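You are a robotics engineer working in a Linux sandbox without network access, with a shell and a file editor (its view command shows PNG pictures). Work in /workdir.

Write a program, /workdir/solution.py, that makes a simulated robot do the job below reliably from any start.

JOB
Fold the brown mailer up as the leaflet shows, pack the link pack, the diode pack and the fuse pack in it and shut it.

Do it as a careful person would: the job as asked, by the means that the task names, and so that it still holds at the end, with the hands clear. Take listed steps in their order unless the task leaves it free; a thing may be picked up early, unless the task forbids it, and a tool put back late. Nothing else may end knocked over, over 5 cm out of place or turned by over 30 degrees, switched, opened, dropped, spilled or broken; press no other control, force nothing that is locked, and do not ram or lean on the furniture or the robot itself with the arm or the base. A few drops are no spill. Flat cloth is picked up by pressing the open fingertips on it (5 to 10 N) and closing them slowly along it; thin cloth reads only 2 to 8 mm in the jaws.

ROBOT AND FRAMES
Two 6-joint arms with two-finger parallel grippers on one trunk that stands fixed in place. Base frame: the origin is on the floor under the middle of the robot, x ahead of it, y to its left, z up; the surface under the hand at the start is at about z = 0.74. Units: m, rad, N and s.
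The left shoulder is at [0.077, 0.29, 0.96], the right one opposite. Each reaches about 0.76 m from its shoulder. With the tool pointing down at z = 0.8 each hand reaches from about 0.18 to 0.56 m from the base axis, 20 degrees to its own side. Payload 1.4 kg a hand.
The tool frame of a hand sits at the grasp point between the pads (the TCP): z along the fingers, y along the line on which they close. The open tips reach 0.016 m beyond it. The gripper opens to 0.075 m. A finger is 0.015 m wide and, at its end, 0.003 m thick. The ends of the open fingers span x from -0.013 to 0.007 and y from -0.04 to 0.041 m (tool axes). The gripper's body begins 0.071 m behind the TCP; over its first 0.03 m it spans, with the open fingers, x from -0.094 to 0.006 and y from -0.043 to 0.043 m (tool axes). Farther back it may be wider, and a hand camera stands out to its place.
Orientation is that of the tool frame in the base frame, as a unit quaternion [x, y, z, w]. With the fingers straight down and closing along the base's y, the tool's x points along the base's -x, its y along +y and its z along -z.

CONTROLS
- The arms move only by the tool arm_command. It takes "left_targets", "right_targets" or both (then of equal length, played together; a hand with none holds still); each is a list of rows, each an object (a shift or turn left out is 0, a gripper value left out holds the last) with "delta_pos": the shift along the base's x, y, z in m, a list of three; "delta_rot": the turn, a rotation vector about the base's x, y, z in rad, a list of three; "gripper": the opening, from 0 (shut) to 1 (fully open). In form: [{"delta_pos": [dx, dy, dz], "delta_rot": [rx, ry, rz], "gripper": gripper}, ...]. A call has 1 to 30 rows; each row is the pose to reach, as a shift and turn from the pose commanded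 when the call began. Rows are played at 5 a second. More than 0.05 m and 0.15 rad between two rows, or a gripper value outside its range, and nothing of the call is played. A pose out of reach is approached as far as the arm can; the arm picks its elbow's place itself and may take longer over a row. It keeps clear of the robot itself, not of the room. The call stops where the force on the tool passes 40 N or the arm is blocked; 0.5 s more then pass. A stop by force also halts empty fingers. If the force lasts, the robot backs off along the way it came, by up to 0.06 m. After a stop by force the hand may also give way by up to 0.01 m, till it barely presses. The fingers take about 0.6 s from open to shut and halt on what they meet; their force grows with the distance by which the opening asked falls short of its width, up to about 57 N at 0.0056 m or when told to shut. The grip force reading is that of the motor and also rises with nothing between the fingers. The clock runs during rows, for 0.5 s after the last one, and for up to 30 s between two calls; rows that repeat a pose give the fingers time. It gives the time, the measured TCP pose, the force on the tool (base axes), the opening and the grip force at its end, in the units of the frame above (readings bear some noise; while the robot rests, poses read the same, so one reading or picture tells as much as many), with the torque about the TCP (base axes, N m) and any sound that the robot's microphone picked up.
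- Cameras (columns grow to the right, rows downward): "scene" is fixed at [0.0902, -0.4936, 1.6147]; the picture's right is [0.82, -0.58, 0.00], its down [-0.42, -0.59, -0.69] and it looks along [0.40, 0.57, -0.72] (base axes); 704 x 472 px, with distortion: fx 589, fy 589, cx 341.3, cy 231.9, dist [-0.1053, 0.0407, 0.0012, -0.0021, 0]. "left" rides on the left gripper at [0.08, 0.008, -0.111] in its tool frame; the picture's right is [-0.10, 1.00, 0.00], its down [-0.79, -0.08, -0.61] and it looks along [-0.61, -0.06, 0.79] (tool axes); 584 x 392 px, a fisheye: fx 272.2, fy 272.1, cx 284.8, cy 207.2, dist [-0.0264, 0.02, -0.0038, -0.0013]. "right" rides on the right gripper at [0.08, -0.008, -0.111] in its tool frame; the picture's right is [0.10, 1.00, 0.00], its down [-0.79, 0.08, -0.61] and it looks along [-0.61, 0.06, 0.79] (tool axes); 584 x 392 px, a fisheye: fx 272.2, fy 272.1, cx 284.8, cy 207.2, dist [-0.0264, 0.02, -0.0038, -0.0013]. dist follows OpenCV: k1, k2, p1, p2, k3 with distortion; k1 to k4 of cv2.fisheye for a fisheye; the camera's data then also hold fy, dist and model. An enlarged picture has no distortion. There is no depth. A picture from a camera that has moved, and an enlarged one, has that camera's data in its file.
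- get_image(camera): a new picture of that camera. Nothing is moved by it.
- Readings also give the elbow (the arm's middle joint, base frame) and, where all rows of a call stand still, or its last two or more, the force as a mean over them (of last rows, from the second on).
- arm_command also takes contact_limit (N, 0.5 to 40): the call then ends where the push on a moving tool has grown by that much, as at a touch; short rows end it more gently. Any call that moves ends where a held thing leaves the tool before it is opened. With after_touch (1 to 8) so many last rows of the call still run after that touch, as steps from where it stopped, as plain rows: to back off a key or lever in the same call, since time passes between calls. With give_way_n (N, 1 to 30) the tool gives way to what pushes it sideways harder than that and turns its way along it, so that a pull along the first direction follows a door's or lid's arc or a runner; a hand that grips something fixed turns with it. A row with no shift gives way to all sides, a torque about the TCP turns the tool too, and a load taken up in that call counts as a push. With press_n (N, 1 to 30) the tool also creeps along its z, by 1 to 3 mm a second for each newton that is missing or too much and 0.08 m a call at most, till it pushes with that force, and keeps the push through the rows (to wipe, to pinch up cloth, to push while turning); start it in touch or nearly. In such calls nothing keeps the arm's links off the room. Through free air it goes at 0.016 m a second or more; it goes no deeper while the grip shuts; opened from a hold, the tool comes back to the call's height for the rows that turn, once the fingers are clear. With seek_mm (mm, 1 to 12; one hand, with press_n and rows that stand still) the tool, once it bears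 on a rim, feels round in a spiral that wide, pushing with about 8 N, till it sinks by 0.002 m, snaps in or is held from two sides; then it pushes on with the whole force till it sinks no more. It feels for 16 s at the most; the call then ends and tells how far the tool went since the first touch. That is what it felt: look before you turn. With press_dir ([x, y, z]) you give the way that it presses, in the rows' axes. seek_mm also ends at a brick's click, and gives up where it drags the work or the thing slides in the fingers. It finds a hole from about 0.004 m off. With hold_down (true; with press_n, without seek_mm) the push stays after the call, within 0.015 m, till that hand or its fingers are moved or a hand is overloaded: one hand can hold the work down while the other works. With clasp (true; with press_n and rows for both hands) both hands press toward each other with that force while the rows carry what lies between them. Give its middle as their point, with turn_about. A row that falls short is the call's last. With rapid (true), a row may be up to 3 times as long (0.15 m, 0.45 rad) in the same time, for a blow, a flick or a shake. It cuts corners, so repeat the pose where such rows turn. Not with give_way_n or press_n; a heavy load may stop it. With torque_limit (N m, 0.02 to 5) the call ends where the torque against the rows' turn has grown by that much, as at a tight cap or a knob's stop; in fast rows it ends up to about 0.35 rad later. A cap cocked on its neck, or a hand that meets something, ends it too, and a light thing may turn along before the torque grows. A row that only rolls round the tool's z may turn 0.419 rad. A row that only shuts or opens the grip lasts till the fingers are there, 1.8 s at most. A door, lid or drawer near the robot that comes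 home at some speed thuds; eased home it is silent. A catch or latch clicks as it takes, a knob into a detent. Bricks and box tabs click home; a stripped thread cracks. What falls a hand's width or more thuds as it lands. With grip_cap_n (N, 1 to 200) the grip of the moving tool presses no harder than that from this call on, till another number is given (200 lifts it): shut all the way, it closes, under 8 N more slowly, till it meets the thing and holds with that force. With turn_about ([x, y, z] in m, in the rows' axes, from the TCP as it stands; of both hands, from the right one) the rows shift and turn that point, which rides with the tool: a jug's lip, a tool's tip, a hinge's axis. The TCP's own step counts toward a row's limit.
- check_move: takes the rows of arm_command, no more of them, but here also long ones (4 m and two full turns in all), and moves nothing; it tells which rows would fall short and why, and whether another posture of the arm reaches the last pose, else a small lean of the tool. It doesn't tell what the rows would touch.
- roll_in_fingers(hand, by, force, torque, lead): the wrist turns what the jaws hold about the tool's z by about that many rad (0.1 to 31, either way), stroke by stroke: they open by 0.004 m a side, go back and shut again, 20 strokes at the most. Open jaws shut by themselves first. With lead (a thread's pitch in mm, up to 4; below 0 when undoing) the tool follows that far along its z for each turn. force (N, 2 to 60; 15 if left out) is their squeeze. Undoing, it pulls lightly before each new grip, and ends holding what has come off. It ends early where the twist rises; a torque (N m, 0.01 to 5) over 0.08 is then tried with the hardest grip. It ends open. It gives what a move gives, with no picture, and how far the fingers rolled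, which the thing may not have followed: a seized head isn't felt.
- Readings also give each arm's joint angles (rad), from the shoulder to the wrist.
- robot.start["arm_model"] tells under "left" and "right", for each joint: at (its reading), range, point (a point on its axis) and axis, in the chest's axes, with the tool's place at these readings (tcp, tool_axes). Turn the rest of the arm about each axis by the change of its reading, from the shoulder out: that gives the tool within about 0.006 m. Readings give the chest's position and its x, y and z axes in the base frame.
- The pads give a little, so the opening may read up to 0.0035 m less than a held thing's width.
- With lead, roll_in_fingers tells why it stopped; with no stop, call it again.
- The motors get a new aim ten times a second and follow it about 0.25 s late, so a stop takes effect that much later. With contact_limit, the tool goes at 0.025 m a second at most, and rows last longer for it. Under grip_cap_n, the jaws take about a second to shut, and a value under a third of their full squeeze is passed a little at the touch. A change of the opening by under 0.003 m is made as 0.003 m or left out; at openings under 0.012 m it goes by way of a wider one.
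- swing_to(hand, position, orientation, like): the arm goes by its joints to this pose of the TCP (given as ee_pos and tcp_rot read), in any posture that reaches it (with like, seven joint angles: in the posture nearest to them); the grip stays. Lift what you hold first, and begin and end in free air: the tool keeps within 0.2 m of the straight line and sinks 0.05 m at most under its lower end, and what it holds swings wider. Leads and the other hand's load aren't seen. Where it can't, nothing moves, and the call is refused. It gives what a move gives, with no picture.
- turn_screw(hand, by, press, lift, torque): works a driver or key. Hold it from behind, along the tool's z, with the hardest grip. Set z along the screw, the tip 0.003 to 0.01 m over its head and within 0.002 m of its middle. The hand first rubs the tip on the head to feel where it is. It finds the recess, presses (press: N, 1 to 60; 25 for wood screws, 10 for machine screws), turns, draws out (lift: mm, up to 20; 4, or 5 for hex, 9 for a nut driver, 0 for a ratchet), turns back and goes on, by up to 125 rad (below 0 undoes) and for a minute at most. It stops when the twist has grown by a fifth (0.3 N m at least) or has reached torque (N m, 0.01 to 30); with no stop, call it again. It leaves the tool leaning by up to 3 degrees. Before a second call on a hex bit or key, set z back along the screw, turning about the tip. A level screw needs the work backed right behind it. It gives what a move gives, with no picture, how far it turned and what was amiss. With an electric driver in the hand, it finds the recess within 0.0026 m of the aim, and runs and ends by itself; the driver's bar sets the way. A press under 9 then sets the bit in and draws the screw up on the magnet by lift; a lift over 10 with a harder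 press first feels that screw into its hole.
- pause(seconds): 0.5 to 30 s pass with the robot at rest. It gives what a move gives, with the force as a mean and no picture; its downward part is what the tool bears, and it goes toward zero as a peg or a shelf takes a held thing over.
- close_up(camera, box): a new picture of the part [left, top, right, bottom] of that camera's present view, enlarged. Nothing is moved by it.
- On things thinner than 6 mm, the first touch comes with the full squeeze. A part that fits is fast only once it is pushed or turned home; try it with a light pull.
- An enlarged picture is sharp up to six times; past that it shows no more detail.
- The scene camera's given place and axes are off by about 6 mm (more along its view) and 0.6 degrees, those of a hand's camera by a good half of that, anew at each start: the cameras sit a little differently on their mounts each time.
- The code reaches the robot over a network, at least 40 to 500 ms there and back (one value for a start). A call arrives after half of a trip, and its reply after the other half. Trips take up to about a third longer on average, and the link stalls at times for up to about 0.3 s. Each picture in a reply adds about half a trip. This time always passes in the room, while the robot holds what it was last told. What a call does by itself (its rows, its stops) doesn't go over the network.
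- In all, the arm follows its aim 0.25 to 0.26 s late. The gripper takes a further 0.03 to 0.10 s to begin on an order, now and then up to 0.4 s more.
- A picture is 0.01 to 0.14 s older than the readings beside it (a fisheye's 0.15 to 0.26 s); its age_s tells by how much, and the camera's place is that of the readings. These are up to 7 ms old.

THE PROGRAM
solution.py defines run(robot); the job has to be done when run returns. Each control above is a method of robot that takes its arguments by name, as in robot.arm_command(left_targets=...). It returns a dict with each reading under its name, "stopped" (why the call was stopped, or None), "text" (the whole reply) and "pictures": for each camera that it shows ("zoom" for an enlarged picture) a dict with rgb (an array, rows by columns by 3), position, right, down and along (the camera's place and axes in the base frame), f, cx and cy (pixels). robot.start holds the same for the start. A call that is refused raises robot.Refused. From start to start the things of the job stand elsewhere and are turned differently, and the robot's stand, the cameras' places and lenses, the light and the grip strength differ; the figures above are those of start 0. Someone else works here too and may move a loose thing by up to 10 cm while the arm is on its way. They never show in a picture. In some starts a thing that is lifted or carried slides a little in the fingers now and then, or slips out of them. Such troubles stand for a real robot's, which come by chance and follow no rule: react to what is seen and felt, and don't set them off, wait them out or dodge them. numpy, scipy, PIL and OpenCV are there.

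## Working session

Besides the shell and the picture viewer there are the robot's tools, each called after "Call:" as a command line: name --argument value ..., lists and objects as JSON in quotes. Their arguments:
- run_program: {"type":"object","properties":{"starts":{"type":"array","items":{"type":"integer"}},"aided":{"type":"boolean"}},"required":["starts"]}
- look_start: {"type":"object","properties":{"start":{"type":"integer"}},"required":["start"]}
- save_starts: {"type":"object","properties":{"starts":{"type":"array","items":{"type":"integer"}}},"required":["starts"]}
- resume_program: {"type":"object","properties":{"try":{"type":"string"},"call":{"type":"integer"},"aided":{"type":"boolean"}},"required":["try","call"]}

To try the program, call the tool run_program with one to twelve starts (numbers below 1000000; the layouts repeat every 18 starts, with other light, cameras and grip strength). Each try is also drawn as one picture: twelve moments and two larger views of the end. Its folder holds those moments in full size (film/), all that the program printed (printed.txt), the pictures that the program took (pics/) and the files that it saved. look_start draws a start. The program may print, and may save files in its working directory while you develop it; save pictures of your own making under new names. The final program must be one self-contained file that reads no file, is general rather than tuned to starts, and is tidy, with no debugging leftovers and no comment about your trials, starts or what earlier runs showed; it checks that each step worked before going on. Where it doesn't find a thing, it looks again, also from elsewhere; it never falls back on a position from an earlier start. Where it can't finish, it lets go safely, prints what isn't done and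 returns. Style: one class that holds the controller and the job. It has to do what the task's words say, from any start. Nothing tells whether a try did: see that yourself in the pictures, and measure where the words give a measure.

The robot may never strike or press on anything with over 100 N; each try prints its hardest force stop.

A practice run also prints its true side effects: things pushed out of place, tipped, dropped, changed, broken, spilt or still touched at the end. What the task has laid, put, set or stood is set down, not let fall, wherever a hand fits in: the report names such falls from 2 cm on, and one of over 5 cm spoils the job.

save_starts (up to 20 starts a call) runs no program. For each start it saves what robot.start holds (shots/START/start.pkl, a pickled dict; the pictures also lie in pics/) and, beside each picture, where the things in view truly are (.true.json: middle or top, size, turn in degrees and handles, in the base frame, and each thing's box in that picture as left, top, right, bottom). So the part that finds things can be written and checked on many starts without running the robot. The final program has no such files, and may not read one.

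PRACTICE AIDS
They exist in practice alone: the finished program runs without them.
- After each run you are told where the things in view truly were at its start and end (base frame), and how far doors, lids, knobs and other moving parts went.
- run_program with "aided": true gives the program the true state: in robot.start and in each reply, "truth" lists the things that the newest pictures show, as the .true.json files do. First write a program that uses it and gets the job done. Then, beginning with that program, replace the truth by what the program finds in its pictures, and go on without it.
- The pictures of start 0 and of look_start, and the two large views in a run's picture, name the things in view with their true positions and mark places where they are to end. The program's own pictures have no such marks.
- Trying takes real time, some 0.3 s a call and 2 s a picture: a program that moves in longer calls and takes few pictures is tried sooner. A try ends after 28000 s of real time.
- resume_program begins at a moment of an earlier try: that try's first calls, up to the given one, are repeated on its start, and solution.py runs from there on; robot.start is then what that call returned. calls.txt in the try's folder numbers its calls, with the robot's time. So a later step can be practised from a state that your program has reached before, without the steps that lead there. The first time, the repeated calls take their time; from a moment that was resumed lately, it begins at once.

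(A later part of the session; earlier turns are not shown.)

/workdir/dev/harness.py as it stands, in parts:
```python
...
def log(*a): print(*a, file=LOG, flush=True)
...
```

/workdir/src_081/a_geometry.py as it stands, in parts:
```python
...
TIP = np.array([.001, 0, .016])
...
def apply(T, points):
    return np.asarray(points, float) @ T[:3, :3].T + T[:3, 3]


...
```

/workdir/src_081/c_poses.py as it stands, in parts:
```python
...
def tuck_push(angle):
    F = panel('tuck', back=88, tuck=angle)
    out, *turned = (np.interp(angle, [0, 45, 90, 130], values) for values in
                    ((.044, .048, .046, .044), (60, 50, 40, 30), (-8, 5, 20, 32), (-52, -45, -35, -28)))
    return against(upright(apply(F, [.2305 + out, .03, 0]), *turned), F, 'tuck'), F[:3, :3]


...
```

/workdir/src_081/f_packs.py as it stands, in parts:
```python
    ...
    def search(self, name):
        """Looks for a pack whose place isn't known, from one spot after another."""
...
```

```bash
cd /workdir; for d in src_077 src_080; do grep -A8 "^def wing_push" $d/c_poses.py; grep -A22 "def fold_wing" $d/g_fold.py; grep -A18 "def sweep" $d/g_fold.py; done; sed -n 135,261p src/a_geometry.py
```

```text
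def wing_push(angle, lid_give):
    give, *turned = (np.interp(angle, [0, 45, 90, 125, 160], values) for values in
                     ((0, 1, .7, 0, 0), (70, 45, 40, 35, 32), (-7, 10, 22, 40, 54), (-38, -48, -50, -48, -46)))
    F = panel('wing', back=88, lid=lid_give * give, wing=angle)
    return against(upright(apply(F, [.174, .136, 0]), *turned), F, 'left wing'), F[:3, :3]


def tuck_pinch(lid, tuck, out, force, gap=None):
    """Key with the front fingertip on the tuck flap and, unless the gap is given, the back one on the lid."""
    def fold_wing(self, hand):
        """Folds a wing in and, since it shows only from the far side, frees the other hand to look at it."""
        def push_at(angle):
            return wing_push(angle, 0 if first else 8)

        first, wing = hand == RIGHT, f'{hand} wing'
        (self.hold_lid_high if first else self.hold_front)(OTHER[hand])
        start = shifted(push_at(0)[0], .018)
        self.travel({hand: (shifted(start, 0, .04, .03), 0)})
        self.move({hand: start}, step=.025)
        self.sweep(hand, push_at, lambda angle: .5 + .015 * angle, (0, 70, 125, 155), 3.5)
        self.ease_off(hand, push_at, ((130, .8), (100, 0), (70, 0)), (-.03, .05, .02))
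        self.look(hand, expected={wing: 88})
        if first:
            self.hold_front(hand)
        else:
            self.let_go()
        self.assume({wing: 0})
        self.look(OTHER[hand], expected={wing: 88})

    def shut(self, hand):
        """Pinches the tuck flap to the lid, leads it in behind the front wall and presses the lid down."""
        def stage(keys, gain=.8, **options):
    def sweep(self, hand, push_at, force_at, stages, seconds, holder_push=None):
        """Pushes a flap through its arc in stages, correcting for how far the fingertips trail at each."""
        lead = np.zeros(3)
        for stage, (first, last) in enumerate(zip(stages, stages[1:]), 2):
            angles = np.linspace(first, last, int((last - first) / 14) + 2)[1:]
            keys = {hand: [(shifted(T, *axes @ lead), 0, axes[:, 2] * force_at(angle))
                           for angle, (T, axes) in zip(angles, map(push_at, angles))]}
            if holder_push:
                keys[self.holder] = [(self.hold, 0, self.hold_push + holder_push(angle)) for angle in angles]
            self.move(keys, step=.011, angle=.12, hold=int(5 * seconds) * (last == stages[-1]))
            T, axes = push_at(last)
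            lead = np.clip(lead + .8 * axes.T @ (apply(T, TIP) - self.tip(hand)), -.015, .015)

    def ease_off(self, hand, push_at, forces, away):
        """Lets a flap spring back against the fingertips and takes them away."""
        keys = [(push_at(angle)[0], 0, push_at(angle)[1][:, 2] * force) for angle, force in forces]
        self.move({hand: keys + [shifted(keys[-1][0], *away)]}, step=.02, angle=.14)

    def hold_lid_high(self, hand):
def wing_push(angle, lid_give):
    give, *turned = (np.interp(angle, [0, 45, 90, 125, 160], values) for values in
                     ((0, 1, .7, 0, 0), (70, 45, 40, 35, 32), (-7, 10, 22, 40, 54), (-38, -48, -50, -48, -46)))
    F = panel('wing', back=88, lid=lid_give * give, wing=angle)
    return against(upright(apply(F, [.174, .136, 0]), *turned), F, 'left wing'), F[:3, :3]


def tuck_pinch(lid, tuck, out, force, gap=None):
    """Key with the front fingertip on the tuck flap and, unless the gap is given, the back one on the lid."""
    def fold_wing(self, hand):
        """Folds a wing in and, since it shows only from the far side, frees the other hand to look at it."""
        def push_at(angle):
            return wing_push(angle, 0 if first else 8)

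        first, wing = hand == RIGHT, f'{hand} wing'
        (self.hold_lid_high if first else self.hold_front)(OTHER[hand])
        start = shifted(push_at(0)[0], .018)
        self.travel({hand: (shifted(start, 0, .04, .03), 0)})
        self.move({hand: start}, step=.025)
        self.sweep(hand, push_at, lambda angle: .5 + .015 * angle, (0, 70, 125, 155), 3.5)
        self.ease_off(hand, push_at, ((130, .8), (100, 0), (70, 0)), (-.03, .05, .02))
        self.assume({wing: 88})
        self.look(hand)
        if first:
            self.hold_front(hand)
        else:
            self.let_go()
        self.assume({wing: 0})
        self.look(OTHER[hand], expected={wing: 88})

    def shut(self, hand):
        """Pinches the tuck flap to the lid, leads it in behind the front wall and presses the lid down."""
    def sweep(self, hand, push_at, force_at, stages, seconds, holder_push=None):
        """Pushes a flap through its arc in stages, correcting for how far the fingertips trail at each."""
        lead = np.zeros(3)
        for first, last in zip(stages, stages[1:]):
            angles = np.linspace(first, last, int((last - first) / 14) + 2)[1:]
            keys = {hand: [(shifted(T, *axes @ lead), 0, axes[:, 2] * force_at(angle))
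                           for angle, (T, axes) in zip(angles, map(push_at, angles))]}
            if holder_push:
                keys[self.holder] = [(self.hold, 0, self.hold_push + holder_push(angle)) for angle in angles]
            self.move(keys, step=.011, angle=.12, hold=int(5 * seconds) * (last == stages[-1]))
            T, axes = push_at(last)
            error = axes.T @ (apply(T, TIP) - self.tip(hand))
            if np.linalg.norm(error) > .03:
                raise RuntimeError('the flap would not give way')
            lead = np.clip(lead + .8 * error, -.015, .015)

    def ease_off(self, hand, push_at, forces, away):
        """Lets a flap spring back against the fingertips and takes them away."""
        keys = [(push_at(angle)[0], 0, push_at(angle)[1][:, 2] * force) for angle, force in forces]
    joints = np.array([-k * azimuth, shoulder, elbow, pitch - shoulder - elbow + np.pi,
                       np.pi / 2 - k * np.arcsin(np.clip(R[1, 2], -1, 1)), k * np.arctan2(R[1, 0], R[1, 1])])
    return np.clip(joints, LOWEST, HIGHEST), min((joints - LOWEST).min(), (HIGHEST - joints).min(), 1 - stretch)


def nearest_joints(hand, T):
    """Joint angles for a tool pose; where the wrist is at a limit, the tool leans and the fingertips keep their place."""
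    joints, margin = inverse(hand, T)
    for _ in range(5 if margin < .05 else 0):
        joints = np.clip(joints, LOWEST + .05, HIGHEST - .05)
        near, points, axes = forward(hand, joints)
        levers = np.cross(axes, apply(near, TIP) - points)[:3]
        joints[:3] += np.linalg.solve(levers @ levers.T + 1e-4 * np.eye(3), levers @ (T - near)[:3] @ np.r_[TIP, 1])
    return joints


def sag(T, points, axes):
    """How far the arm's own weight bends each joint."""
    masses = [(1.2, (points[1] + points[2]) / 2, 2), (1., (points[2] + points[3]) / 2, 3), (.4, points[3], 3),
              (.4, points[4], 4), (.35, points[5], 5), (.5, apply(T, [-.044, 0, -.09]), 6)]
    torque = np.zeros(6)
    for mass, centre, carriers in masses:
        torque[:carriers] -= 9.81 * mass * np.cross(axes, centre - points)[:carriers, 2]
    return SAG * torque


def off_deck(T, gap):
    """A pose, moved ahead as far as it takes to keep the fingers' roots off the robot's deck."""
    roots = apply(T, [[x, side * (gap / 2 + .026), z] for x in (.007, -.094) for side in (1, -1) for z in (-.052, -.066)])
    return shifted(T, max(0, np.minimum(.1665 - roots[:, 0], .9 - roots[:, 2]).max()))


def finger_tip(side, gap):
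    """The tip of one finger in the tool frame."""
    return TIP + side * gap / 2 * Y


def upright(point, yaw=0., lean_x=0., lean_y=0., at=TIP):
    """Tool pose with the tool point `at` on `point` and the fingers leaning toward x and y."""
    R = from_vector(np.array([lean_y, -lean_x, 0]) * DEG) @ turn(Z, yaw) @ DOWN
    return pose(point - R @ at, R)


def astride(point, lean_x, lean_y, at=TIP):
    """Like upright, with the jaws closing square to x."""
    R = turn(X, lean_y) @ turn(Y, -lean_x) @ DOWN
    return pose(point - R @ at, R)


def face_grip(frame, x, y, heading):
    """Tool pose that holds a panel by its faces, with the tips at x, y of the flat blank."""
    along = turn(Z, heading) @ X
    R = np.c_[np.cross(-Z, along), -Z, along]
    return frame @ pose([x, y, CARD / 2] - R @ TIP, R)


def finger_points(gap, sides=(1, -1)):
    """Points on the fingers' faces in the tool frame."""
    z = np.linspace(.016, -.052, 35)
    levels = [-.052, -.035, -.01, .016]
    back, thick = np.interp(z, levels, [-.085, -.05, -.027, -.005]), np.interp(z, levels, [.026, .018, .007, .003])
    return np.vstack([np.c_[.007 + u * (back - .007), side * (gap / 2 + v * thick), z]
                      for side in sides for u in np.linspace(0, 1, 5) for v in (0, 1)])


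def build_panels():
    """The blank's panels: parent, a point on the crease, the crease's direction and the outline."""
    def both(half):
        return half + [(x, -y) for x, y in half[::-1]]

    ear = [(59.5, 100), (119, 100), (117.5, 126), (103, 152.5), (64, 152.5), (59.5, 148)]
    wing = [(123, 92), (223, 92), (204, 147), (168, 147), (145, 131), (130, 115), (124, 100)]
    tuck = [(288.5, 67.5), (285.8, 77.5), (278.5, 84.8), (268.5, 87.5), (230.5, 87.5)]
    panels = {'floor': (None, (0, 0), Z, both([(56.5, 103), (-56.5, 103)])),
              'front': ('floor', (-56.5, 0), Y, both([(-56.5, 100), (-121.5, 100)])),
              'back': ('floor', (56.5, 0), -Y, both([(121.8, 100), (56.5, 100)])),
              'lid': ('back', (121.8, 0), -Y, both([(230.5, 92), (121.8, 92)])),
              'tuck': ('lid', (230.5, 0), -Y, both(tuck))}
    for hand, k in SIGN.items():
        for name, parent, crease, outline in (
                ('front ear', 'front', 100, [(-x, y) for x, y in ear[::-1]]),
                ('back ear', 'back', 100, ear),
                ('outer', 'floor', 103.2, [(-57.5, 103.2), (57.5, 103.2), (57.5, 168.3), (-57.5, 168.3)]),
                ('top', f'{hand} outer', 168.3, [(-54, 168.3), (54, 168.3), (54, 175), (-54, 175)]),
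                ('inner', f'{hand} top', 175, [(-54, 175), (54, 175), (51, 237.5), (-51, 237.5)]),
                ('wing', 'lid', 92, wing)):
            panels[f'{hand} {name}'] = (parent, (0, k * crease), k * X, [(x, k * y) for x, y in outline[::k]])
    return {name: (parent, np.r_[np.array(point) / 1000, CARD / 2], axis, np.array(outline) / 1000)
            for name, (parent, point, axis, outline) in panels.items()}


CARD = .003
PANELS = build_panels()
CREASES = list(PANELS)[1:]


def panel_frames(angles):
    """Where each panel is, in the mailer's frame, with its creases bent by these angles."""
    frames = {None: np.eye(4)}
    for name, (parent, point, axis, _) in PANELS.items():
        R = turn(axis, angles.get(name, 0))
        frames[name] = frames[parent] @ pose(point - R @ point, R)
    return frames


def panel(name, **angles):
    """Frame of one panel of the left half; angles name its creases without the side."""
    def full(short):
        short = short.replace('_', ' ')
        return short if short in PANELS else f'left {short}'

    return panel_frames({full(crease): angle for crease, angle in angles.items()})[full(name)]


def within(outline, points):
    """Which points lie inside a convex, anticlockwise outline."""
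    edges = np.roll(outline, -1, 0) - outline
    normals = np.c_[edges[:, 1], -edges[:, 0]]
    return (points[:, :2] @ normals.T <= (outline * normals).sum(1)).all(1)


def against(T, frame, name, gap=0., sides=(1, -1)):
    """Moves a tool pose along a panel's normal until the fingers just touch its outer face."""
    points = apply(invert(frame) @ T, finger_points(gap, sides))
    return pose(-frame[:3, 2] * points[within(PANELS[name][3], points), 2].max()) @ T
```

```bash
cd /workdir; for s in 37 53 43; do echo "--- $s"; python3 dev/lg.py 077_start$s 19 19 | cut -c1-160 | sed -e 's/\[[a-z]*([-0-9,]*)[-0-9,]*\] *//g' | grep -v LOC | head -26; done
```

```text
--- 37
== 19 fold the left wing call 358 t 709
359 fold_wing L(85,179,144)e(-1,3,-5)g0.0f[-8,-2,0]
360 fold_wing L(84,137,115)e(-2,1,-4)g0.0f[1,1,2]
361 sweep L(12,116,112)e(-4,3,-4)g0.0f[4,3,-2] box(1,-2)0 tilt2 lw=64
362 sweep L(21,71,118)e(-5,-0,-5)g0.0f[-1,3,4] box(1,-2)0 lw=125
363 sweep L(45,59,123)e(2,2,-1)g0.0f[0,2,3] box(2,-2)-1 lid=-4 lw=152
364 ease_off L(-14,164,134)e(0,1,-1)g0.0f[1,-1,-3] lw=86
367 steady R(-59,67,41)e(-1,5,-3)g2.5f[3,2,12] box(0,-2)-0 lid=-1
368 release R(-56,69,122)e(3,2,2)g34f[-2,0,-4] box(0,-3)-0
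--- 53
== 19 fold the left wing call 442 t 946
443 fold_wing L(85,179,144)e(-1,3,-5)g0.0f[-8,-2,-1]
444 fold_wing L(82,137,116)e(-4,1,-3)g0.0f[0,1,3] box(1,-3)1
445 sweep L(10,116,114)e(-5,3,-2)g0.0f[6,4,-3] box(0,-3)1 tilt2 front=91 lw=64
446 sweep L(21,75,112)e(-6,3,-9)g0.0f[0,3,2] box(1,-3)0 front=89 lw=116
447 sweep L(46,62,120)e(2,7,-7)g0.0f[-1,3,4] box(3,-5)-1 lid=-4 lw=138
448 ease_off L(-18,165,133)e(-3,2,-3)g0.0f[0,-1,-3] lw=78
451 steady R(-56,67,40)e(1,5,-4)g2.4f[5,1,5] box(0,-4)1 back=89 lid=-1
452 release R(-56,70,121)e(0,2,1)g35f[-1,0,-4]
457 grip_front R(-57,65,100)e(0,3,-4)g34f[-5,4,0] box(-2,-1)0
458 grip_front R(-60,64,41)e(-2,2,-3)g34f[1,-1,3]
459 grip R(-59,63,42)e(-2,1,-2)g2.5f[2,1,5] box(-1,-1)0
460 take_hold R(-59,64,40)e(-1,2,-4)g2.5f[0,1,13] box(-1,-0)0
461 fold_wing L(85,180,144)e(-1,4,-5)g0.0f[-9,-2,0]
462 fold_wing L(84,138,117)e(-3,2,-2)g0.0f[3,1,1]
463 sweep L(5,111,116)e(-11,-2,0)g0.0f[6,2,-2]
464 sweep L(20,78,116)e(-6,1,-3)g0.0f[0,3,3] lw=115
465 sweep L(45,63,118)e(2,6,-4)g0.0f[0,2,2] lid=-4 lw=149
466 ease_off L(-16,165,133)e(-1,2,-3)g0.0f[2,0,-4] lw=87
469 steady R(-55,68,41)e(2,6,-3)g2.5f[0,5,13] box(1,-4)1 lid=-1
470 release R(-53,69,120)e(2,1,-1)g34f[-1,1,-4]
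--- 43
== 19 fold the left wing call 446 t 978
447 fold_wing L(84,182,145)e(-2,6,-3)g0.0f[-8,-3,0] box(1,-1)0
448 fold_wing L(82,136,115)e(-4,0,-3)g0.0f[8,2,-2]
449 sweep L(12,116,114)e(-3,3,-2)g0.0f[5,4,-2] box(-0,-1)0 tilt3 lw=61
450 sweep L(22,70,120)e(-5,-0,-2)g0.0f[0,3,3] box(-0,-1)0 lw=125
451 sweep L(41,62,115)e(-1,6,-7)g0.0f[-2,2,3] box(1,-2)-1 lid=-4 lw=148
452 ease_off L(-16,168,134)e(-2,4,-2)g0.0f[0,-1,-3] lw=84
455 steady R(-60,64,36)e(-2,2,-8)g2.4f[6,-3,1] box(1,-1)0 tilt1 lid=-1
456 release R(-62,64,114)e(-2,-0,-2)g35f[0,0,-4] box(1,-1)0
461 grip_front R(-61,66,98)e(-3,4,-6)g34f[-4,4,0] box(-0,-0)-0
462 grip_front R(-62,64,39)e(-4,2,-5)g34f[1,0,4]
463 grip R(-61,63,40)e(-3,1,-4)g2.4f[0,0,5] box(-1,-0)-0
464 take_hold R(-62,63,38)e(-4,1,-6)g2.4f[1,1,13]
465 fold_wing L(84,182,143)e(-2,6,-5)g0.0f[-8,-2,0] box(-1,-0)-0 tilt1
466 fold_wing L(82,138,114)e(-4,2,-4)g0.0f[9,3,-2]
467 sweep L(3,111,114)e(-13,-2,-2)g0.0f[4,2,-2]
468 sweep L(22,78,121)e(-5,-0,1)g0.0f[4,2,-4] lw=118
469 sweep L(42,61,115)e(1,3,-4)g0.0f[-1,2,4] box(-1,-0)-0 lid=-4 lw=155
470 ease_off L(-16,166,134)e(-2,3,-2)g0.0f[0,-1,-3] lw=91
473 steady R(-58,65,39)e(-0,3,-5)g2.4f[6,-2,6] box(1,-1)-0 lid=-1
474 release R(-58,65,118)e(-0,-0,-1)g35f[0,0,-4]
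```

```bash
cd /workdir; python3 dev/lg.py 081_start79 17 17 | cut -c1-230 | sed -e 's/\[[a-z]*([-0-9,]*)[-0-9,]*\] *//g' | head -50; grep -h "LOC.*tuck" runs/081*/log.txt | grep -o "tuck=[0-9-]*/[0-9-]*" | tr '\n' ' '
```

```text
== 17 fold the tuck flap call 320 t 714
321 hold_lid_high L(56,167,151)e(-2,1,-6)g44f[-6,-1,0] box(2,-3)-0
322 hold_lid_high L(56,73,113)e(-2,1,-4)g44f[6,4,-1] box(2,-4)-0
323 grip L(57,72,113)e(-0,0,-3)g2.2f[4,1,1] box(3,-4)-0 lid=2 lw=1
324 take_hold L(61,74,110)e(1,2,-7)g2.2f[-4,-1,13] lid=-2
325 fold_tuck R(93,122,224)e(-1,2,-5)g0.0f[-10,1,-2]
326 fold_tuck R(91,30,219)e(-3,-0,-0)g0.0f[-11,3,-2]
327 sweep R(49,32,213)e(3,2,-7)g0.0f[12,-2,1] L(59,72,110)e(-1,0,-7)g2.4f[-6,2,13] box(0,-3)-1 tuck=20
328 sweep R(37,32,207)e(5,4,-12)g0.0f[13,-3,1] L(59,72,110)e(-1,0,-7)g2.4f[-10,2,13] box(0,-3)-2 tuck=36
329 sweep R(19,32,203)e(2,6,-11)g0.0f[9,-3,3] L(60,74,110)e(-1,2,-7)g2.4f[-8,1,13] tuck=58
330 sweep R(13,32,188)e(1,7,-9)g0.0f[8,-2,4] L(60,73,110)e(-1,1,-7)g2.2f[-7,0,13] tuck=78
331 sweep R(14,32,170)e(2,9,-6)g0.0f[4,-2,5] L(62,73,110)e(1,1,-7)g2.2f[-5,-1,13] box(0,-3)-2 tilt1 tuck=102
333 sweep R(26,34,149)e(8,12,-9)g0.0f[-1,1,6] L(63,72,110)e(2,0,-7)g2.2f[1,1,13] box(2,-4)-1 tilt2 tuck=132
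334 ease_off R(18,144,206)e(0,-1,-2)g0.0f[6,-2,0] tuck=78
LOC v62 [0.397 0.085 0.448] 0.3s 0.92 off(1,2)-0.3 back=90/83! lid=-1/10! tuck=78/26! lfe=90/80! lbe=90/79! lw=1/5 rw=-1/2
337 steady L(59,79,109)e(-1,7,-7)g2.2f[-4,2,13] box(1,2)-0 tilt1
338 fold_tuck R(93,121,225)e(-1,1,-4)g0.0f[-11,2,-2] box(1,1)1 tilt1
339 fold_tuck R(92,31,218)e(-2,1,-1)g0.0f[-10,4,-1]
340 sweep R(16,30,202)e(-30,0,-17)g0.0f[8,-3,0] L(61,79,109)e(1,7,-8)g2.2f[-2,5,13] box(1,1)1 tilt2
RECOVER the flap would not give way
341 steady L(61,79,109)e(0,7,-8)g2.2f[-1,3,12]
342 withdraw R(23,59,285)e(-0,-0,-3)g25f[-4,0,-2]
LOC v63 [0.398 0.084 0.588] 0.3s 0.92 off(-0,1)0.5 back=90/82! lid=-1/11! tuck=78/25! lfe=90/80! lbe=90/79! lw=1/6 rw=-1/2
345 steady L(61,79,110)e(0,7,-7)g2.2f[3,5,13] box(-0,1)1 tilt2
346 fold_tuck R(92,121,225)e(-1,1,-4)g0.0f[-11,1,-1] box(1,1)1 tilt2
347 fold_tuck R(91,31,218)e(-2,1,-1)g0.0f[-11,4,-2] 
348 sweep R(18,29,204)e(-28,-1,-16)g0.0f[8,-2,0] L(62,79,110)e(2,7,-7)g2.2f[-2,2,12] box(1,1)1 tilt3 lid=1
RECOVER the flap would not give way
349 steady L(62,78,110)e(2,6,-7)g2.2f[4,4,13] box(1,-0)1 tilt3
350 withdraw R(23,57,287)e(-1,-1,-2)g25f[-8,1,-4]
LOC v64 [0.399 0.083 0.768] 0.3s 0.90 off(-1,0)0.3 back=90/81! lid=1/13! tuck=78/25! lfe=90/80! lbe=90/79! lw=1/7 rw=-1/2
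353 steady L(60,78,110)e(-0,6,-7)g2.2f[3,4,12] box(-1,0)0 tilt3
354 fold_tuck R(93,120,225)e(-1,0,-4)g0.0f[-11,1,-2] box(-1,-1)0 tilt3
355 fold_tuck R(91,26,219)e(-3,-4,-0)g0.0f[-6,2,1]
356 sweep R(18,28,204)e(-28,-2,-15)g0.0f[8,-2,1] L(63,78,110)e(2,6,-7)g2.2f[2,4,12] box(-1,-1)0 tilt4 back=89 lid=3
RECOVER the flap would not give way
357 steady L(62,78,110)e(1,6,-7)g2.2f[0,2,12] box(-1,-1)0 tilt3 lid=1
358 withdraw R(25,57,286)e(0,1,-4)g25f[-9,1,-3] box(0,-1)0 tilt3
LOC v65 [0.4   0.081 0.859] 0.2s 0.92 off(-0,-0)0.2 back=89/80! lid=1/30! tuck=78/42! lfe=90/80! lbe=90/78! lw=1/6
361 steady L(60,79,111)e(-0,7,-6)g2.2f[5,4,8] box(-0,-0)0 tilt2
362 withdraw R(-73,206,239)e(-3,0,2)g25f[0,1,-3] 
365 withdraw L(56,121,182)e(-4,6,-5)g25f[-1,-1,-3] box(-0,-2)0
END fold the tuck flap 366 826.4  box(-0,-2)0 lfe=90 lo=90 lt=90 li=90 lw=1 rfe=90 rbe=90 ro=90 rt=86 ri=94 rw=-1
tuck=74/66 tuck=74/65 tuck=85/78 tuck=85/78 tuck=78/27 tuck=78/71 tuck=84/78 tuck=84/77 tuck=0/3 tuck=0/3 tuck=0/3 tuck=0/3 tuck=80/78 tuck=80/84 tuck=0/3 tuck=0/3 tuck=0/4 tuck=0/4 tuck=0/4 tuck=0/4 tuck=0/4 tuck=0/4 tuck=0/9 tuck=0/8 tuck=68/66 tuck=78/26 tuck=78/25 tuck=78/25 tuck=78/42 tuck=84/78 tuck=71/69 tuck=60/63 tuck=84/78 tuck=68/79 tuck=68/79 tuck=75/72 tuck=109/99 tuck=84/78 tuck=84/78 
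```

```bash
cd /workdir; sed -n 95,290p src/b_vision.py
```

```text
    return np.array([follows(name) for name in PANELS])


CARRIED = {crease: carried_by(crease) for crease in CREASES}

# Layout of the vector that the picture fit estimates: the mailer's place, its creases, and for each arm the errors
# of its joint readings, of its camera's mount and of its stand.
PLACE, BENDS = slice(0, 3), slice(3, 3 + len(CREASES))
ARM = {LEFT: slice(BENDS.stop, BENDS.stop + 18), RIGHT: slice(BENDS.stop + 18, BENDS.stop + 36)}
UNKNOWNS = BENDS.stop + 36
ARM_SPREAD = np.r_[.012, .012, .012, .04, .04, .04, [.004] * 3, [.005] * 3, .012, .004, .002, .006, .01, .001]


def stand_of(hand, errors):
    """How the whole arm sits off its nominal place."""
    R = from_vector(errors[15:])
    return pose(errors[12:15] + SHOULDER[hand] - R @ SHOULDER[hand], R)


def camera_of(view, state, play=0.):
    """The camera's true pose, with the joints' points and axes."""
    errors = state[ARM[view['hand']]]
    T, points, axes = forward(view['hand'], view['joints'] + errors[:6] + play)
    stand, mount = stand_of(view['hand'], errors), view['mount'] @ pose(errors[6:9], from_vector(errors[9:12]))
    return stand @ T @ mount, apply(stand, points), axes @ stand[:3, :3].T


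def edge_terms(view, state, play, reach):
    """One picture's edge errors in pixels and their derivatives by the state and by the joints' play."""
    camera, joints, axes = camera_of(view, state, play)
    base = on_table(*state[PLACE])
    frames = {name: base @ F for name, F in panel_frames(dict(zip(CREASES, state[BENDS]))).items()}
    points, across, owners = silhouette(frames, camera[:3, 3])
    out, scale, found, seen = find_edges(view, camera, points, across, reach)

    def swing(axis, point):
        return np.cross(points - point, across) @ axis

    slopes = np.zeros((len(points), UNKNOWNS))
    slopes[:, PLACE] = np.c_[across[:, :2], DEG * swing(Z, base[:3, 3])]
    for column, name in enumerate(CREASES, BENDS.start):
        F, (_, point, axis, _) = frames[name], PANELS[name]
        slopes[:, column] = DEG * swing(F[:3, :3] @ axis, apply(F, point)) * CARRIED[name][owners]
    by_joint = -np.array([swing(axis, point) for axis, point in zip(axes, joints)]).T
    slopes[:, ARM[view['hand']]] = np.c_[by_joint, -across @ camera[:3, :3], -swing(camera[:3, :3], camera[:3, 3]),
                                         -across, -swing(np.eye(3), SHOULDER[view['hand']])]
    return out, scale[:, None] * slopes, scale[:, None] * by_joint, found, seen, owners


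REACHES = (40, 32, 24, 16, 10, 6, 4, 3, 3)


def fit(views, start, spread, reaches):
    """Fits the state to the pictures, with ever shorter edge searches; spread says how far off start may be.

    Returns the state, its uncertainty, and for each picture and panel how many edge points agree and are in sight.
    """
    count = len(views)
    start, weight = np.r_[start, np.zeros(6 * count)], np.r_[spread, np.full(6 * count, .0015)] ** -2.
    state = start.copy()
    for reach in reaches:
        terms = [edge_terms(view, state, state[UNKNOWNS + 6 * i:][:6], reach) for i, view in enumerate(views)]
        errors, found = (np.concatenate([term[i] for term in terms]) for i in (0, 3))
        slopes = np.vstack([np.c_[term[1], np.kron(np.eye(count)[i], term[2])] for i, term in enumerate(terms)])
        step = np.zeros(len(state))
        for _ in range(4):
            trust = found / (1 + ((errors - slopes @ step) / (reach / 4)) ** 2) / max(1.5, reach / 2) ** 2
            normal = slopes.T @ (trust[:, None] * slopes) + np.diag(weight)
            step = np.linalg.solve(normal, slopes.T @ (trust * errors) - weight * (state - start))
        state += step
    agree = np.array([np.bincount(owners, hit & seen & (np.abs(out) < 2), len(PANELS))
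                      for out, _, _, hit, seen, owners in terms])
    in_sight = np.array([np.bincount(owners, seen, len(PANELS)) for *_, seen, owners in terms])
    return state[:UNKNOWNS], np.sqrt(np.diag(np.linalg.inv(normal)))[:UNKNOWNS], agree, in_sight


def refit(views, before, expected):
    """The state after a step that was to bend some creases to the expected angles, and the share of edges that agree.

    The fit starts from several outcomes of the step and, while the edges disagree, from ever more distant places.
    """
    spread = np.r_[.015, .015, 4, [8 if crease in ('back', 'lid') else 3 for crease in CREASES],
                   np.full(UNKNOWNS - BENDS.stop, 1e-5)]
    changed = [BENDS.start + CREASES.index(crease) for crease in expected]
    spread[changed], random, best = 10, np.random.default_rng(0), (-np.inf,)
    for attempt in range(60):
        start = (before if attempt < 4 or attempt % 2 else best[2]).copy()
        share = (1, .7, .35, 0)[attempt] if attempt < 4 else random.choice([1, 1, .5, 0], len(changed))
        start[changed] = before[changed] + share * (list(expected.values()) - before[changed])
        if attempt >= 4:
            start[PLACE] += random.normal(size=3) * [.001, .001, .2] * (attempt if attempt % 2 else 12)
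            start[BENDS] += random.normal(size=len(CREASES)) * 1.5 * spread[BENDS] * (attempt % 4 == 0)
        state, _, agree, in_sight = fit(views, start, spread, REACHES)
        score = 1.3 * agree.sum() - in_sight.sum() - 6 * (attempt > 0)
        best = max(best, (score, agree.sum() / max(in_sight.sum(), 60), state), key=lambda result: result[0])
        if best[1] > .9 and (attempt >= 3 or not expected):
            break
    return best[2], best[1]


CELL = .004
GRID = np.stack(np.meshgrid(np.arange(.05, .85, CELL), np.arange(-.55, .65, CELL), indexing='ij'), -1)
BLANK = [outline for *_, outline in PANELS.values()]


def rectangle(x0, x1, y0, y1):
    return np.array([[x0, y0], [x1, y0], [x1, y1], [x0, y1]])


def footprint(size, margin=0.):
    x, y = np.array(size[:2]) / 2 + margin
    return rectangle(-x, x, -y, y)


def placed(outlines, x, y, yaw):
    return [outline @ turn(Z, yaw)[:2, :2].T + [x, y] for outline in outlines]


def drawn(outlines, grid=GRID):
    """The cells of a grid that convex outlines cover."""
    image = np.zeros(grid.shape[:2], np.uint8)
    for outline in outlines:
        cells = (outline - grid[0, 0]) / (grid[1, 1] - grid[0, 0])
        cv2.fillConvexPoly(image, np.round(cells[:, ::-1] * 16).astype(np.int32), 1, shift=4)
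    return image.astype(np.float32)


def square_grid(half, cell):
    steps = np.arange(-round(half / cell), round(half / cell) + 1) * cell
    return np.stack(np.meshgrid(steps, steps, indexing='ij'), -1)


def stamp(outlines, cell=CELL):
    return drawn(outlines, square_grid(np.abs(np.vstack(outlines)).max() + cell, cell))


def grown(mask, distance, cell=CELL):
    size = 2 * round(distance / cell) + 1
    return cv2.dilate(mask.astype(np.float32), cv2.getStructuringElement(cv2.MORPH_ELLIPSE, (size, size)))


def covered(image, shape):
    """For each cell, the sum of the image under a shape laid there."""
    return cv2.filter2D(image.astype(np.float32), -1, shape, borderType=cv2.BORDER_CONSTANT)


def peak(image):
    return np.unravel_index(image.argmax(), image.shape)


def on_grid(image, points):
    """The values of an image over the table at these points."""
    cells = (np.asarray(points)[..., :2] - GRID[0, 0]) / CELL
    return map_coordinates(image, [cells[..., 0], cells[..., 1]], order=0, mode='nearest')


def from_above(view, state, image, grid=GRID, height=0., outside=0.):
    """A picture's values on a level grid over the table."""
    points = np.dstack([grid, np.full(grid.shape[:2], TABLE + height)])
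    return sample(image, project(view['lens'], camera_of(view, state)[0], points), outside)


def find_blank(views, state):
    """Rough place of the flat blank: where its outline covers most brown and least else."""
    votes = sum(from_above(view, state, (1 - view['hidden']) * np.sign(view['brown']))
                for view in views)
    scores = {yaw: covered(votes, stamp(placed(BLANK, 0, 0, yaw))) for yaw in range(-180, 180, 4)}
    yaw = max(scores, key=lambda yaw: scores[yaw].max())
    return (*GRID[peak(scores[yaw])], yaw)


def shadow(eye, pack, height=0.):
    """The outline that a pack covers, seen from the eye, on a level plane."""
    *place, size = pack
    outline, above = placed([footprint(size)], *place)[0], eye[2] - TABLE
    faces = [eye[:2] + (outline - eye[:2]) * (above - height) / (above - z) for z in (0, size[2])]
    return cv2.convexHull(np.vstack(faces).astype(np.float32))[:, 0]


def find_obstacles(views, state, packs):
    """The cells, the blank and the packs aside, whose colour is not that of the table round the blank."""
    blank = grown(drawn(placed(BLANK, *state[PLACE])), .012)
    around, tints, behind = grown(blank, .04) > blank, [], []
    for view in views:
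        behind.append(grown(drawn([shadow(camera_of(view, state)[0][:3, 3], pack) for pack in packs]), .008) > 0)
        unseen = behind[-1] | (from_above(view, state, view['hidden'], outside=1.) > 0)
        tint = np.ma.array([from_above(view, state, channel) for channel in view['tint']], mask=[unseen] * 2)
        tints.append(tint - np.ma.median(tint[:, around], 1)[:, None, None])
    warm, green = np.ma.median(np.ma.array(tints), 0)
    unlike = np.ma.hypot(warm, 1.5 * green).filled(~np.any(behind, 0))
    return (cv2.medianBlur(unlike.astype(np.float32), 3) > .065) & (blank == 0)


# Each pack's size, and two lines that bound its tint (red over blue, green over both, one).
PACKS = {'link pack': ((.085, .040, .017), [(0, -1, -.09), (-.3, 0, .11)]),
```

```bash
cd /workdir; cat > /tmp/tl.py <<'E'
import glob,re,sys
exec(''.join(open(f).read() for f in sorted(glob.glob('/workdir/src/*.py'))))
for d in sorted(glob.glob('/workdir/runs/081*')):
    txt=open(d+'/log.txt').read()
    m=re.search(r'== 17.*?(== 18|END)',txt,re.S)
    if not m: continue
    rows=re.findall(r'sweep R\(([-\d,]+)\)e\(([-\d,]+)\).*?tuck=(\d+)',m[0])
    out=[]
    for (p,e,t),a in zip(rows,(30,42,60,80,105,127)):
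        p=np.array(eval(p))/1000; e=np.array(eval(e))/1000
        T,ax=tuck_push(a)
        err=ax.T@(apply(T,TIP)-p); lead=ax.T@(p-e-apply(T,TIP))
        out.append(f"{t}:err{err[2]*1000:.0f},ld{lead[2]*1000:.0f},lag{-(ax.T@e)[2]*1000:.0f}")
    print(d[-7:],len(rows),' '.join(out))
E
python3 /tmp/tl.py; python3 dev/lg.py 081_start78 15 15 | cut -c1-200 | head -60
```

```text
start73 6 23:err-3,ld-1,lag-4 32:err1,ld-3,lag-3 56:err-4,ld-3,lag-7 73:err0,ld-7,lag-6 94:err6,ld-6,lag-0 126:err-1,ld-1,lag-2
start74 6 17:err-3,ld-0,lag-3 22:err1,ld-3,lag-2 46:err-0,ld-3,lag-3 72:err1,ld-4,lag-3 105:err2,ld-3,lag-1 143:err-13,ld-1,lag-14
start75 7 18:err-4,ld-0,lag-4 28:err-2,ld-4,lag-5 53:err-3,ld-5,lag-8 75:err-1,ld-6,lag-7 102:err1,ld-7,lag-6 133:err-6,ld-6,lag-12
start76 6 15:err-1,ld-0,lag-1 28:err-0,ld-0,lag-1 55:err-4,ld-1,lag-5 73:err-0,ld-5,lag-5 97:err6,ld-5,lag1 142:err-11,ld0,lag-11
start77 6 21:err0,ld0,lag1 36:err-2,ld1,lag-2 59:err-4,ld-2,lag-6 78:err-3,ld-5,lag-8 104:err-0,ld-8,lag-8 136:err-8,ld-7,lag-16
start78 6 24:err1,ld-0,lag1 42:err-3,ld1,lag-2 65:err-8,ld-0,lag-9 83:err-5,ld-7,lag-11 101:err0,ld-11,lag-11 116:err5,ld-10,lag-5
start79 9 20:err-0,ld-1,lag-1 36:err-5,ld1,lag-4 58:err-4,ld-4,lag-8 78:err-2,ld-7,lag-9 102:err2,ld-8,lag-6 132:err-5,ld-7,lag-12
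start81 6 17:err0,ld-0,lag0 31:err-1,ld-0,lag-1 53:err-1,ld-0,lag-2 73:err2,ld-2,lag-0 99:err4,ld-1,lag4 142:err-9,ld2,lag-7
start82 6 15:err-2,ld1,lag-2 25:err-2,ld-1,lag-2 49:err-0,ld-3,lag-4 75:err-3,ld-3,lag-6 104:err-3,ld-6,lag-9 121:err-1,ld-8,lag-9
start84 6 16:err-5,ld-1,lag-5 20:err-1,ld-5,lag-6 32:err5,ld-6,lag-1 71:err0,ld-2,lag-2 102:err2,ld-1,lag1 142:err-13,ld1,lag-12
start85 6 19:err-1,ld-1,lag-1 34:err-3,ld-1,lag-4 60:err-7,ld-3,lag-10 76:err-0,ld-9,lag-9 103:err1,ld-8,lag-7 127:err-2,ld-7,lag-9
start89 6 14:err1,ld-1,lag1 23:err4,ld0,lag4 59:err-6,ld2,lag-3 75:err-0,ld-2,lag-3 100:err4,ld-3,lag1 142:err-13,ld1,lag-11
== 15 pack the diode pack call 344 t 778
slide diode pack [ 0.668 -0.13  39.   ] right [-0.096  0.064]
345 hover R(667,134,81)e(-1,3,-6)g0.0f[3,-1,2] box(2,2)0
pack diode pack [ 0.667 -0.132 39.   ] true (array([ 0.669, -0.131,  0.748]), -139.0, 0, '(272,-221,8)')
347 drag R(664,134,17)e(-2,2,-0)g0.0f[0,0,7]
348 drag R(574,69,18)e(4,1,1)g0.0f[9,-2,1] [diod(582,-65,748)-139,0]
349 drag R(569,69,18)e(4,1,1)g0.0f[8,-2,1] [diod(577,-64,748)-139,0]
350 drag R(569,69,19)e(4,-0,2)g0.0f[8,-4,1]
351 drag R(570,70,78)e(1,1,-1)g0.0f[-1,0,-4]
pack diode pack [ 0.573 -0.068 42.   ] true (array([ 0.576, -0.067,  0.748]), -139.0, 0, '(180,-153,8)')
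354 hover R(575,67,77)e(-1,1,-0)g75f[0,-1,4] [link(466,25,753)33,1] box(47,-14)27 tilt1 rw=-3
pack diode pack [ 0.572 -0.069 42.   ] true (array([ 0.576, -0.067,  0.748]), -139.0, 0, '(57,-183,8)')
356 carry R(573,66,7)e(-1,-1,0)g75f[0,0,2] [link(469,26,762)34,12] box(48,-15)28 tilt12
357 carry R(573,67,5)e(-1,-0,-2)g44f[-2,1,3] box(49,-16)29 tilt11
358 lay_in R(177,154,40)e(-2,3,-5)g44f[-1,1,-3] [link(485,27,751)41,0] [diod(572,-66,781)-139,1] box(58,-16)34
359 lay_in R(-46,203,107)e(-3,3,-1)g44f[4,-3,-1] [diod(352,-123,849)-178,1]
LOC v63 [ 0.449  0.066 35.934] 0.4s 0.94 off(-1,-0)-0.3 lbe=90/78! lw=0/-9! rt=91/83!
361 lay_in R(-28,-1,101)e(-5,-0,-6)g44f[-8,1,-1] [diod(428,52,843)-145,1] box(-1,-0)-0
362 lay_in R(5,-4,10)e(-2,-3,-3)g44f[1,-1,3] [diod(454,75,752)-144,0]
363 lay_in R(5,-4,9)e(-2,-3,-4)g53f[-1,-1,3]
364 lay_in R(-27,1,123)e(1,2,0)g53f[8,-1,0]
365 lay_in R(-38,29,127)e(-3,-1,-3)g74f[-13,0,-3]
pack diode pack [ 0.452  0.077 36.   ] true (array([0.452, 0.072, 0.751]), -144.0, 0, '(7,3,11)')
LOC v65 [ 0.445  0.066 35.979] 0.1s 0.92 off(3,-3)-0.3 lbe=90/77! lo=90/93 lw=0/-7! rt=91/83!
369 grip_front R(-61,61,99)e(-3,-1,-5)g34f[-10,-3,-1] box(3,-3)-0
370 grip_front R(-59,59,41)e(-2,-3,-3)g34f[-2,-2,2]
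371 grip R(-58,60,39)e(-1,-2,-5)g2.5f[-4,-2,3] [link(480,22,752)40,1] [diod(448,70,753)-144,1] box(-4,-2)1 tilt1 lt=89
372 shift_tray R(-112,-25,41)e(-6,-1,-3)g2.5f[4,1,-2] [link(400,25,752)4,0] [diod(403,82,752)180,0] box(-33,39)-35
373 release R(-61,64,118)e(-1,-1,-3)g35f[0,-1,-4] box(-5,-7)1
LOC v66 [0.393 0.077 0.878] 0.1s 0.94 off(2,1)-0.2 lo=90/93 rfe=90/84 rt=90/83!
slide diode pack [ 0.452  0.077 36.   ] right [ 0.08  -0.096]
376 hover R(447,-78,84)e(-5,-1,-3)g0.0f[1,0,3] [link(471,59,752)29,1] [diod(448,111,752)-156,1] box(49,26)24 tilt1 tuck=-2
pack diode pack [0.444 0.124 9.   ] true (array([0.448, 0.109, 0.752]), -156.0, 1, '(7,2,12)')
pack diode pack [0.444 0.124 9.   ] true (array([0.448, 0.109, 0.751]), -156.0, 0, '(7,2,11)')
slide diode pack [0.444 0.124 9.   ] left [0.    0.176]
TEXT 379 row 8 (left hand):  at 40 N (the readings
379 hover L(472,124,120)e(0,0,0)g0.0f[-2,0,-3] [link(504,-27,751)8,0] [diod(502,32,751)-176,0] box(98,-56)5 STOP stopped in row 8 (left hand): the force on the tool passed its l
RECOVER stopped in row 8 (left hand): the force on the tool passed its limit at 40 N (the readings are from after the stop); the commanded pose is now the measured one
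380 withdraw L(74,48,234)e(6,-2,16)g25f[-8,5,-4] box(99,-56)4
381 withdraw R(-64,209,244)e(-1,3,5)g25f[1,1,-3]
LOC v68 [0.492 0.023 4.706] 0.7s 0.95 off(1,-0)-0.0 lfe=90/95 lt=89/84 lw=0/-5 rfe=90/82! rt=90/80!
386 grip_front R(-60,64,102)e(-1,2,-2)g34f[-9,1,-1] box(1,-0)-0 rw=-1
387 grip_front R(-58,63,43)e(0,1,-1)g34f[1,-1,2]
388 grip R(-57,62,43)e(2,0,-1)g2.5f[0,0,4] [link(502,-27,754)8,2] [diod(503,32,754)-177,2] box(1,1)-0 tilt2 front=89
389 shift_tray R(-146,-10,44)e(1,2,0)g2.5f[6,-2,-2] [link(408,30,753)2,1] [diod(414,90,753)178,1] box(-83,66)-5 tilt1
390 release R(-54,65,126)e(1,0,2)g34f[-1,0,-3] box(3,-3)-0
LOC v70 [ 0.401  0.08  -0.446] 0.1s 0.96 off(2,2)0.1 lfe=90/94 lbe=90/73! lt=89/83! rt=90/80!
slide diode pack [0.444 0.124 9.   ] left [0.    0.176]
393 hover L(482,108,118)e(38,-16,31)g0.0f[3,2,11] [link(403,-30,753)-18,2] [diod(430,22,753)159,2] box(12,-65)-21 tilt2
pack diode pack [ 4.21e-01  2.20e-02 -2.70e+01] true (array([0.429, 0.02 , 0.753]), 159.0, 2, '(13,10,13)')
pack diode pack [ 4.21e-01  2.20e-02 -2.70e+01] true (array([0.429, 0.021, 0.751]), 159.0, 0, '(13,10,11)')
```

```bash
cd /workdir; cat src/f_packs.py
```

```text
    # ------------------------------------------------------------------ the table and the packs

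    def drag(self, keys, shifts, force, pull):
        """Presses fingertips on a flat thing and, if it is there, draws each of them over the table by its shift."""
        self.move({hand: [(shifted(T, z=.008), 0), shifted(T, z=.004), (T, 0, -2 * Z), (T, 0, -force * Z)]
                   for hand, T in keys.items()}, step=.015)
        if all(self.tip(hand)[2] > apply(T, TIP)[2] - .007 for hand, T in keys.items()):
            ends = {hand: self.tip(hand) + shifts[hand] for hand in keys}
            pushes = {hand: pull * unit(shifts[hand]) - force * Z for hand in keys}
            self.move({hand: [(T, 0, pushes[hand]), shifted(T, *shifts[hand])] for hand, T in keys.items()}, step=.008)
            for _ in range(2):
                self.move({hand: shifted(self.aimed(hand), *np.clip(ends[hand] - self.tip(hand), -.015, .015)[:2])
                           for hand in keys}, step=.008)
        self.move({hand: [(self.here(hand), 0, SLACK), shifted(self.here(hand), z=.06)] for hand in keys}, step=.015)

    def pack_cells(self, *names):
        packs = [self.packs[name] for name in names if self.packs[name]]
        return drawn([placed([footprint(size)], *place)[0] for *place, size in packs])

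    def work_room(self, x, y):
        """The cells that the blank and the fingers need for folding at this place."""
        return drawn(placed([*BLANK, FLAP_ROOM, FORK_ROOM], x, y, 0) + placed([FLAP_ROOM], TRAY_X, y, 0))

    def choose_site(self):
        """Picks the place for folding: in easy reach of both arms and clear of other things."""
        obstacles, packs = self.obstacles * (GRID[..., 0] > .25), self.pack_cells(*PACKS)

        def cost(place):
            room = self.work_room(*place)
            crowded = (obstacles * np.maximum(room, drawn(placed([ELBOW_ROOM], *place, 0)))).sum()
            return crowded + .05 * (packs * room).sum() + 200 * np.linalg.norm(np.subtract(place, (.375, .055)))

        places = [(x, y) for x in np.arange(.34, .381, .004) for y in np.arange(.01, .091, .005)]
        self.site = on_table(*min(places, key=cost), 0)

    def clear_site(self):
        """Slides the packs out of the blank's way and the fingers'."""
        self.choose_site()
        way = [place_of(blend(self.mailer(), self.site, share)) for share in np.linspace(0, 1, 8)]
        swept = [outline for place in way for outline in placed(BLANK, *place)] + placed([BEHIND_LID], *way[-1])
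        room = np.maximum(self.work_room(*self.site[:2, 3]), drawn(swept))
        for _ in range(7):
            for name in PACKS:
                self.search(name)
            crowding = {name: (self.pack_cells(name) * room).sum() for name in PACKS}
            plans = [(*self.plan_slide(name, room), name) for name in PACKS if crowding[name] > 3]
            plans = [plan for plan in plans if plan[1] is not None]
            if not plans:
                return
            _, way, name = min(plans, key=lambda plan: plan[0])
            self.slide(name, *way)

    def hand_for(self, y):
        return LEFT if y > self.site[1, 3] else RIGHT

    def grasp(self, pack):
        """A base-frame pose in which the hand on its side can take a pack by its long sides, or None."""
        x, y, yaw, _ = pack
        hand = self.hand_for(y)
        poses = [on_table(x, y, yaw + flip) @ upright([.003, 0, .007], 0, 33) for flip in (0, 180)]
        poses = [T for T in poses if self.reachable(hand, T) and self.reachable(hand, shifted(T, z=.07))
                 and SIGN[hand] * (apply(T, CAMERA)[1] - self.site[1, 3]) > .185]
        return max(poses, key=lambda T: inverse(hand, T)[1], default=None)

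    def plan_slide(self, name, room):
        """Cost and way (hand, fingertip pose, shift) of the best slide of a pack off these cells and into reach."""
        x, y, yaw, size = self.packs[name]
        hand = self.hand_for(y)
        mailer = BLANK if self.bend('back') < 45 else [footprint((.15, .24))]
        others = self.pack_cells(*set(PACKS) - {name}) + drawn(placed(mailer, *self.state[PLACE]))
        shape = stamp(placed([footprint(size, .005)], 0, 0, yaw))
        bumps = covered(self.obstacles + .3 * others, shape)
        shifts = square_grid(.2, .008).reshape(-1, 2)
        paths = on_grid(bumps, np.linspace(0, 1, 25)[:, None, None] * shifts + [x, y])
        costs = (paths.max(0) + paths[-1] + .5 * on_grid(covered(room, shape), shifts + [x, y])
                 + 60 * np.linalg.norm(shifts, axis=1)
                 + 400 * np.maximum(0, np.linalg.norm(shifts + [x, y] - SHOULDER[hand][:2], axis=1) - .56))
        heading = np.arctan2(y - SHOULDER[hand][1], x - SHOULDER[hand][0]) / DEG
        safe = np.maximum(0, np.array(size[:2]) / 2 - [.014, .017])
        near_end = placed([np.clip(-.1 * turn(Z, heading - yaw)[:2, 0], -safe, safe)], x, y, yaw)[0]
        presses = [on_table(*spot, heading) @ upright([0, 0, size[2]], 0, lean)
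                   for spot in ((x, y), near_end) for lean in (10, 20, 0, 30, 38, -10, 45)]
        presses = [T for T in presses if self.reachable(hand, T) and self.reachable(hand, shifted(T, z=.07))]
        unreached = 5 if room.any() else 100
        best = (np.inf, None)
        for cost, shift in sorted(zip(costs, map(tuple, shifts))):
            if cost >= best[0]:
                break
            nearer = np.add(shift, .015 * unit(np.array(shift)))
            press = next((T for T in presses if self.reachable(hand, shifted(T, *shift))), None)
            if press is not None:
                cost += unreached * any(self.grasp((x + dx, y + dy, yaw, size)) is None for dx, dy in (shift, nearer))
                best = min(best, (cost, (hand, press, shift) if any(shift) else None), key=lambda plan: plan[0])
        return best

    def hover(self, hand, name, T, gap):
        """Goes over a pose at a pack and looks again; gives the pose as it now is, or None if the pack has gone."""
        self.frame, before = pose([0, 0, TABLE]), self.packs[name]
        T = invert(self.frame) @ T
        high = max(.07, min(.14, self.tip(hand)[2] - T[2, 3]))
        self.travel({hand: [(sided(hand, shifted(T, z=z)), gap) for z in (high, .07)]}, hold=2)
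        self.packs[name] = now = find_pack([self.view(hand)], self.state, name)
        if now is None or np.hypot(*np.subtract(now[:2], before[:2])) > .025:
            return None
        turned = (now[2] - before[2] + 90) % 180 - 90
        T = pose([*now[:2], 0], turn(Z, turned)) @ pose([-before[0], -before[1], 0]) @ T
        return sided(hand, T) if abs(turned) < 20 else None

    def slide(self, name, hand, press, shift):
        """Draws a pack over the table with the shut fingertips on its top."""
        T = self.hover(hand, name, press, 0)
        if T is not None:
            self.drag({hand: T}, {hand: np.array([shift[0], SIGN[hand] * shift[1], 0])}, 3, 1)
            self.packs[name] = find_pack([self.view(hand)], self.state, name)
        self.rest(hand)

    def search(self, name):
        """Looks for a pack whose place isn't known, from one spot after another."""
        for T in SEARCH * 2:
            for hand in sorted(HANDS, key=lambda hand: -SIGN[hand] * SLOTS[name]):
                if self.packs[name]:
                    return
                self.frame = self.site
                self.travel({hand: (T, 0)}, hold=2)
                self.packs[name] = find_pack([self.view(hand)], self.state, name)
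                self.rest(hand)
        if not self.packs[name]:
            raise RuntimeError(f'the {name} was not found')

    def is_packed(self, name):
        x, y, _ = apply(invert(self.mailer()), [*self.packs[name][:2], TABLE])
        return abs(x) < .04 and abs(y) < .085

    def pack(self, name):
        """Puts one pack in the tray and sees that it lies there."""
        self.let_go()
        for _ in range(8):
            self.shift_tray(.05)
            self.search(name)
            if self.is_packed(name):
                return
            grasp = self.grasp(self.packs[name])
            if grasp is None:
                way = self.plan_slide(name, np.zeros(GRID.shape[:2]))[1]
                if way is None:
                    break
                self.slide(name, *way)
                continue
            hand = self.hand_for(self.packs[name][1])
            T = self.hover(hand, name, grasp, JAWS)
            try:
                if T is not None:
                    self.carry(hand, name, T)
            except RuntimeError:
                self.carrying = False
                self.withdraw(hand)
                self.packs[name] = find_pack([self.view(hand)], self.state, name)
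            self.look(hand)
        raise RuntimeError(f'the {name} could not be packed')

    def holds_pack(self, hand):
        return .012 < self.gap(hand) < .052

    def carry(self, hand, name, T):
        """Takes a pack and lays it in the tray; if that fails time and again, it is put back."""
        frame = self.frame
        self.move({hand: [shifted(T, z=.03), shifted(T, z=.012), shifted(T, z=.005), T]}, step=.02)
        self.move({hand: (T, 0)}, hold=4, grip_cap_n=22)
        for _ in range(3):
            if not self.holds_pack(hand):
                raise RuntimeError('the pack is not in the grip')
            try:
                return self.lay_in(hand, name)
            except RuntimeError:
                self.wait(1)
        self.frame = frame
        self.travel({hand: [shifted(self.here(hand), z=.08), shifted(T, z=.1)]})
        self.move({hand: [shifted(T, z=.012), shifted(T, z=.004)]}, step=.02)
        raise RuntimeError('the pack would not go in')

    def lay_in(self, hand, name):
        y = SIGN[hand] * SLOTS[name]
        end = astride([.007, y, .0125 + .076 * abs(y)], 33, 190 * y)
        self.carrying, self.frame = True, self.mailer()
        T = self.here(hand)
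        self.move({hand: shifted(T, z=.04)}, step=.02)
        self.travel({hand: [shifted(T, z=max(.04, .095 - apply(T, TIP)[2])), shifted(end, -.05, .2 - y, .095)]})
        if not self.locate([self.view(OTHER[hand])], {}):
            raise RuntimeError('the tray was not recognised')
        if not self.holds_pack(hand):
            raise RuntimeError('the pack has slipped out')
        self.travel({hand: shifted(end, -.03, -.3 * y, .095)})
        self.move({hand: [shifted(end, -.008, -.25 * y, .075), shifted(end, 0, -.15 * y, .025), shifted(end, z=.008),
                          end]}, step=.02, hold=1)
        self.carrying = False
        self.move({hand: (end, self.gap(hand) + .009)}, hold=2)
        self.move({hand: [shifted(end, z=.02), shifted(end, -.008, -.25 * y, .07), shifted(end, -.035, -.3 * y, .11)]},
                  step=.025)
        self.travel({hand: (OVER_TRAY, JAWS)}, hold=2)
        self.packs[name] = find_pack([self.view(hand)], self.state, name)
```

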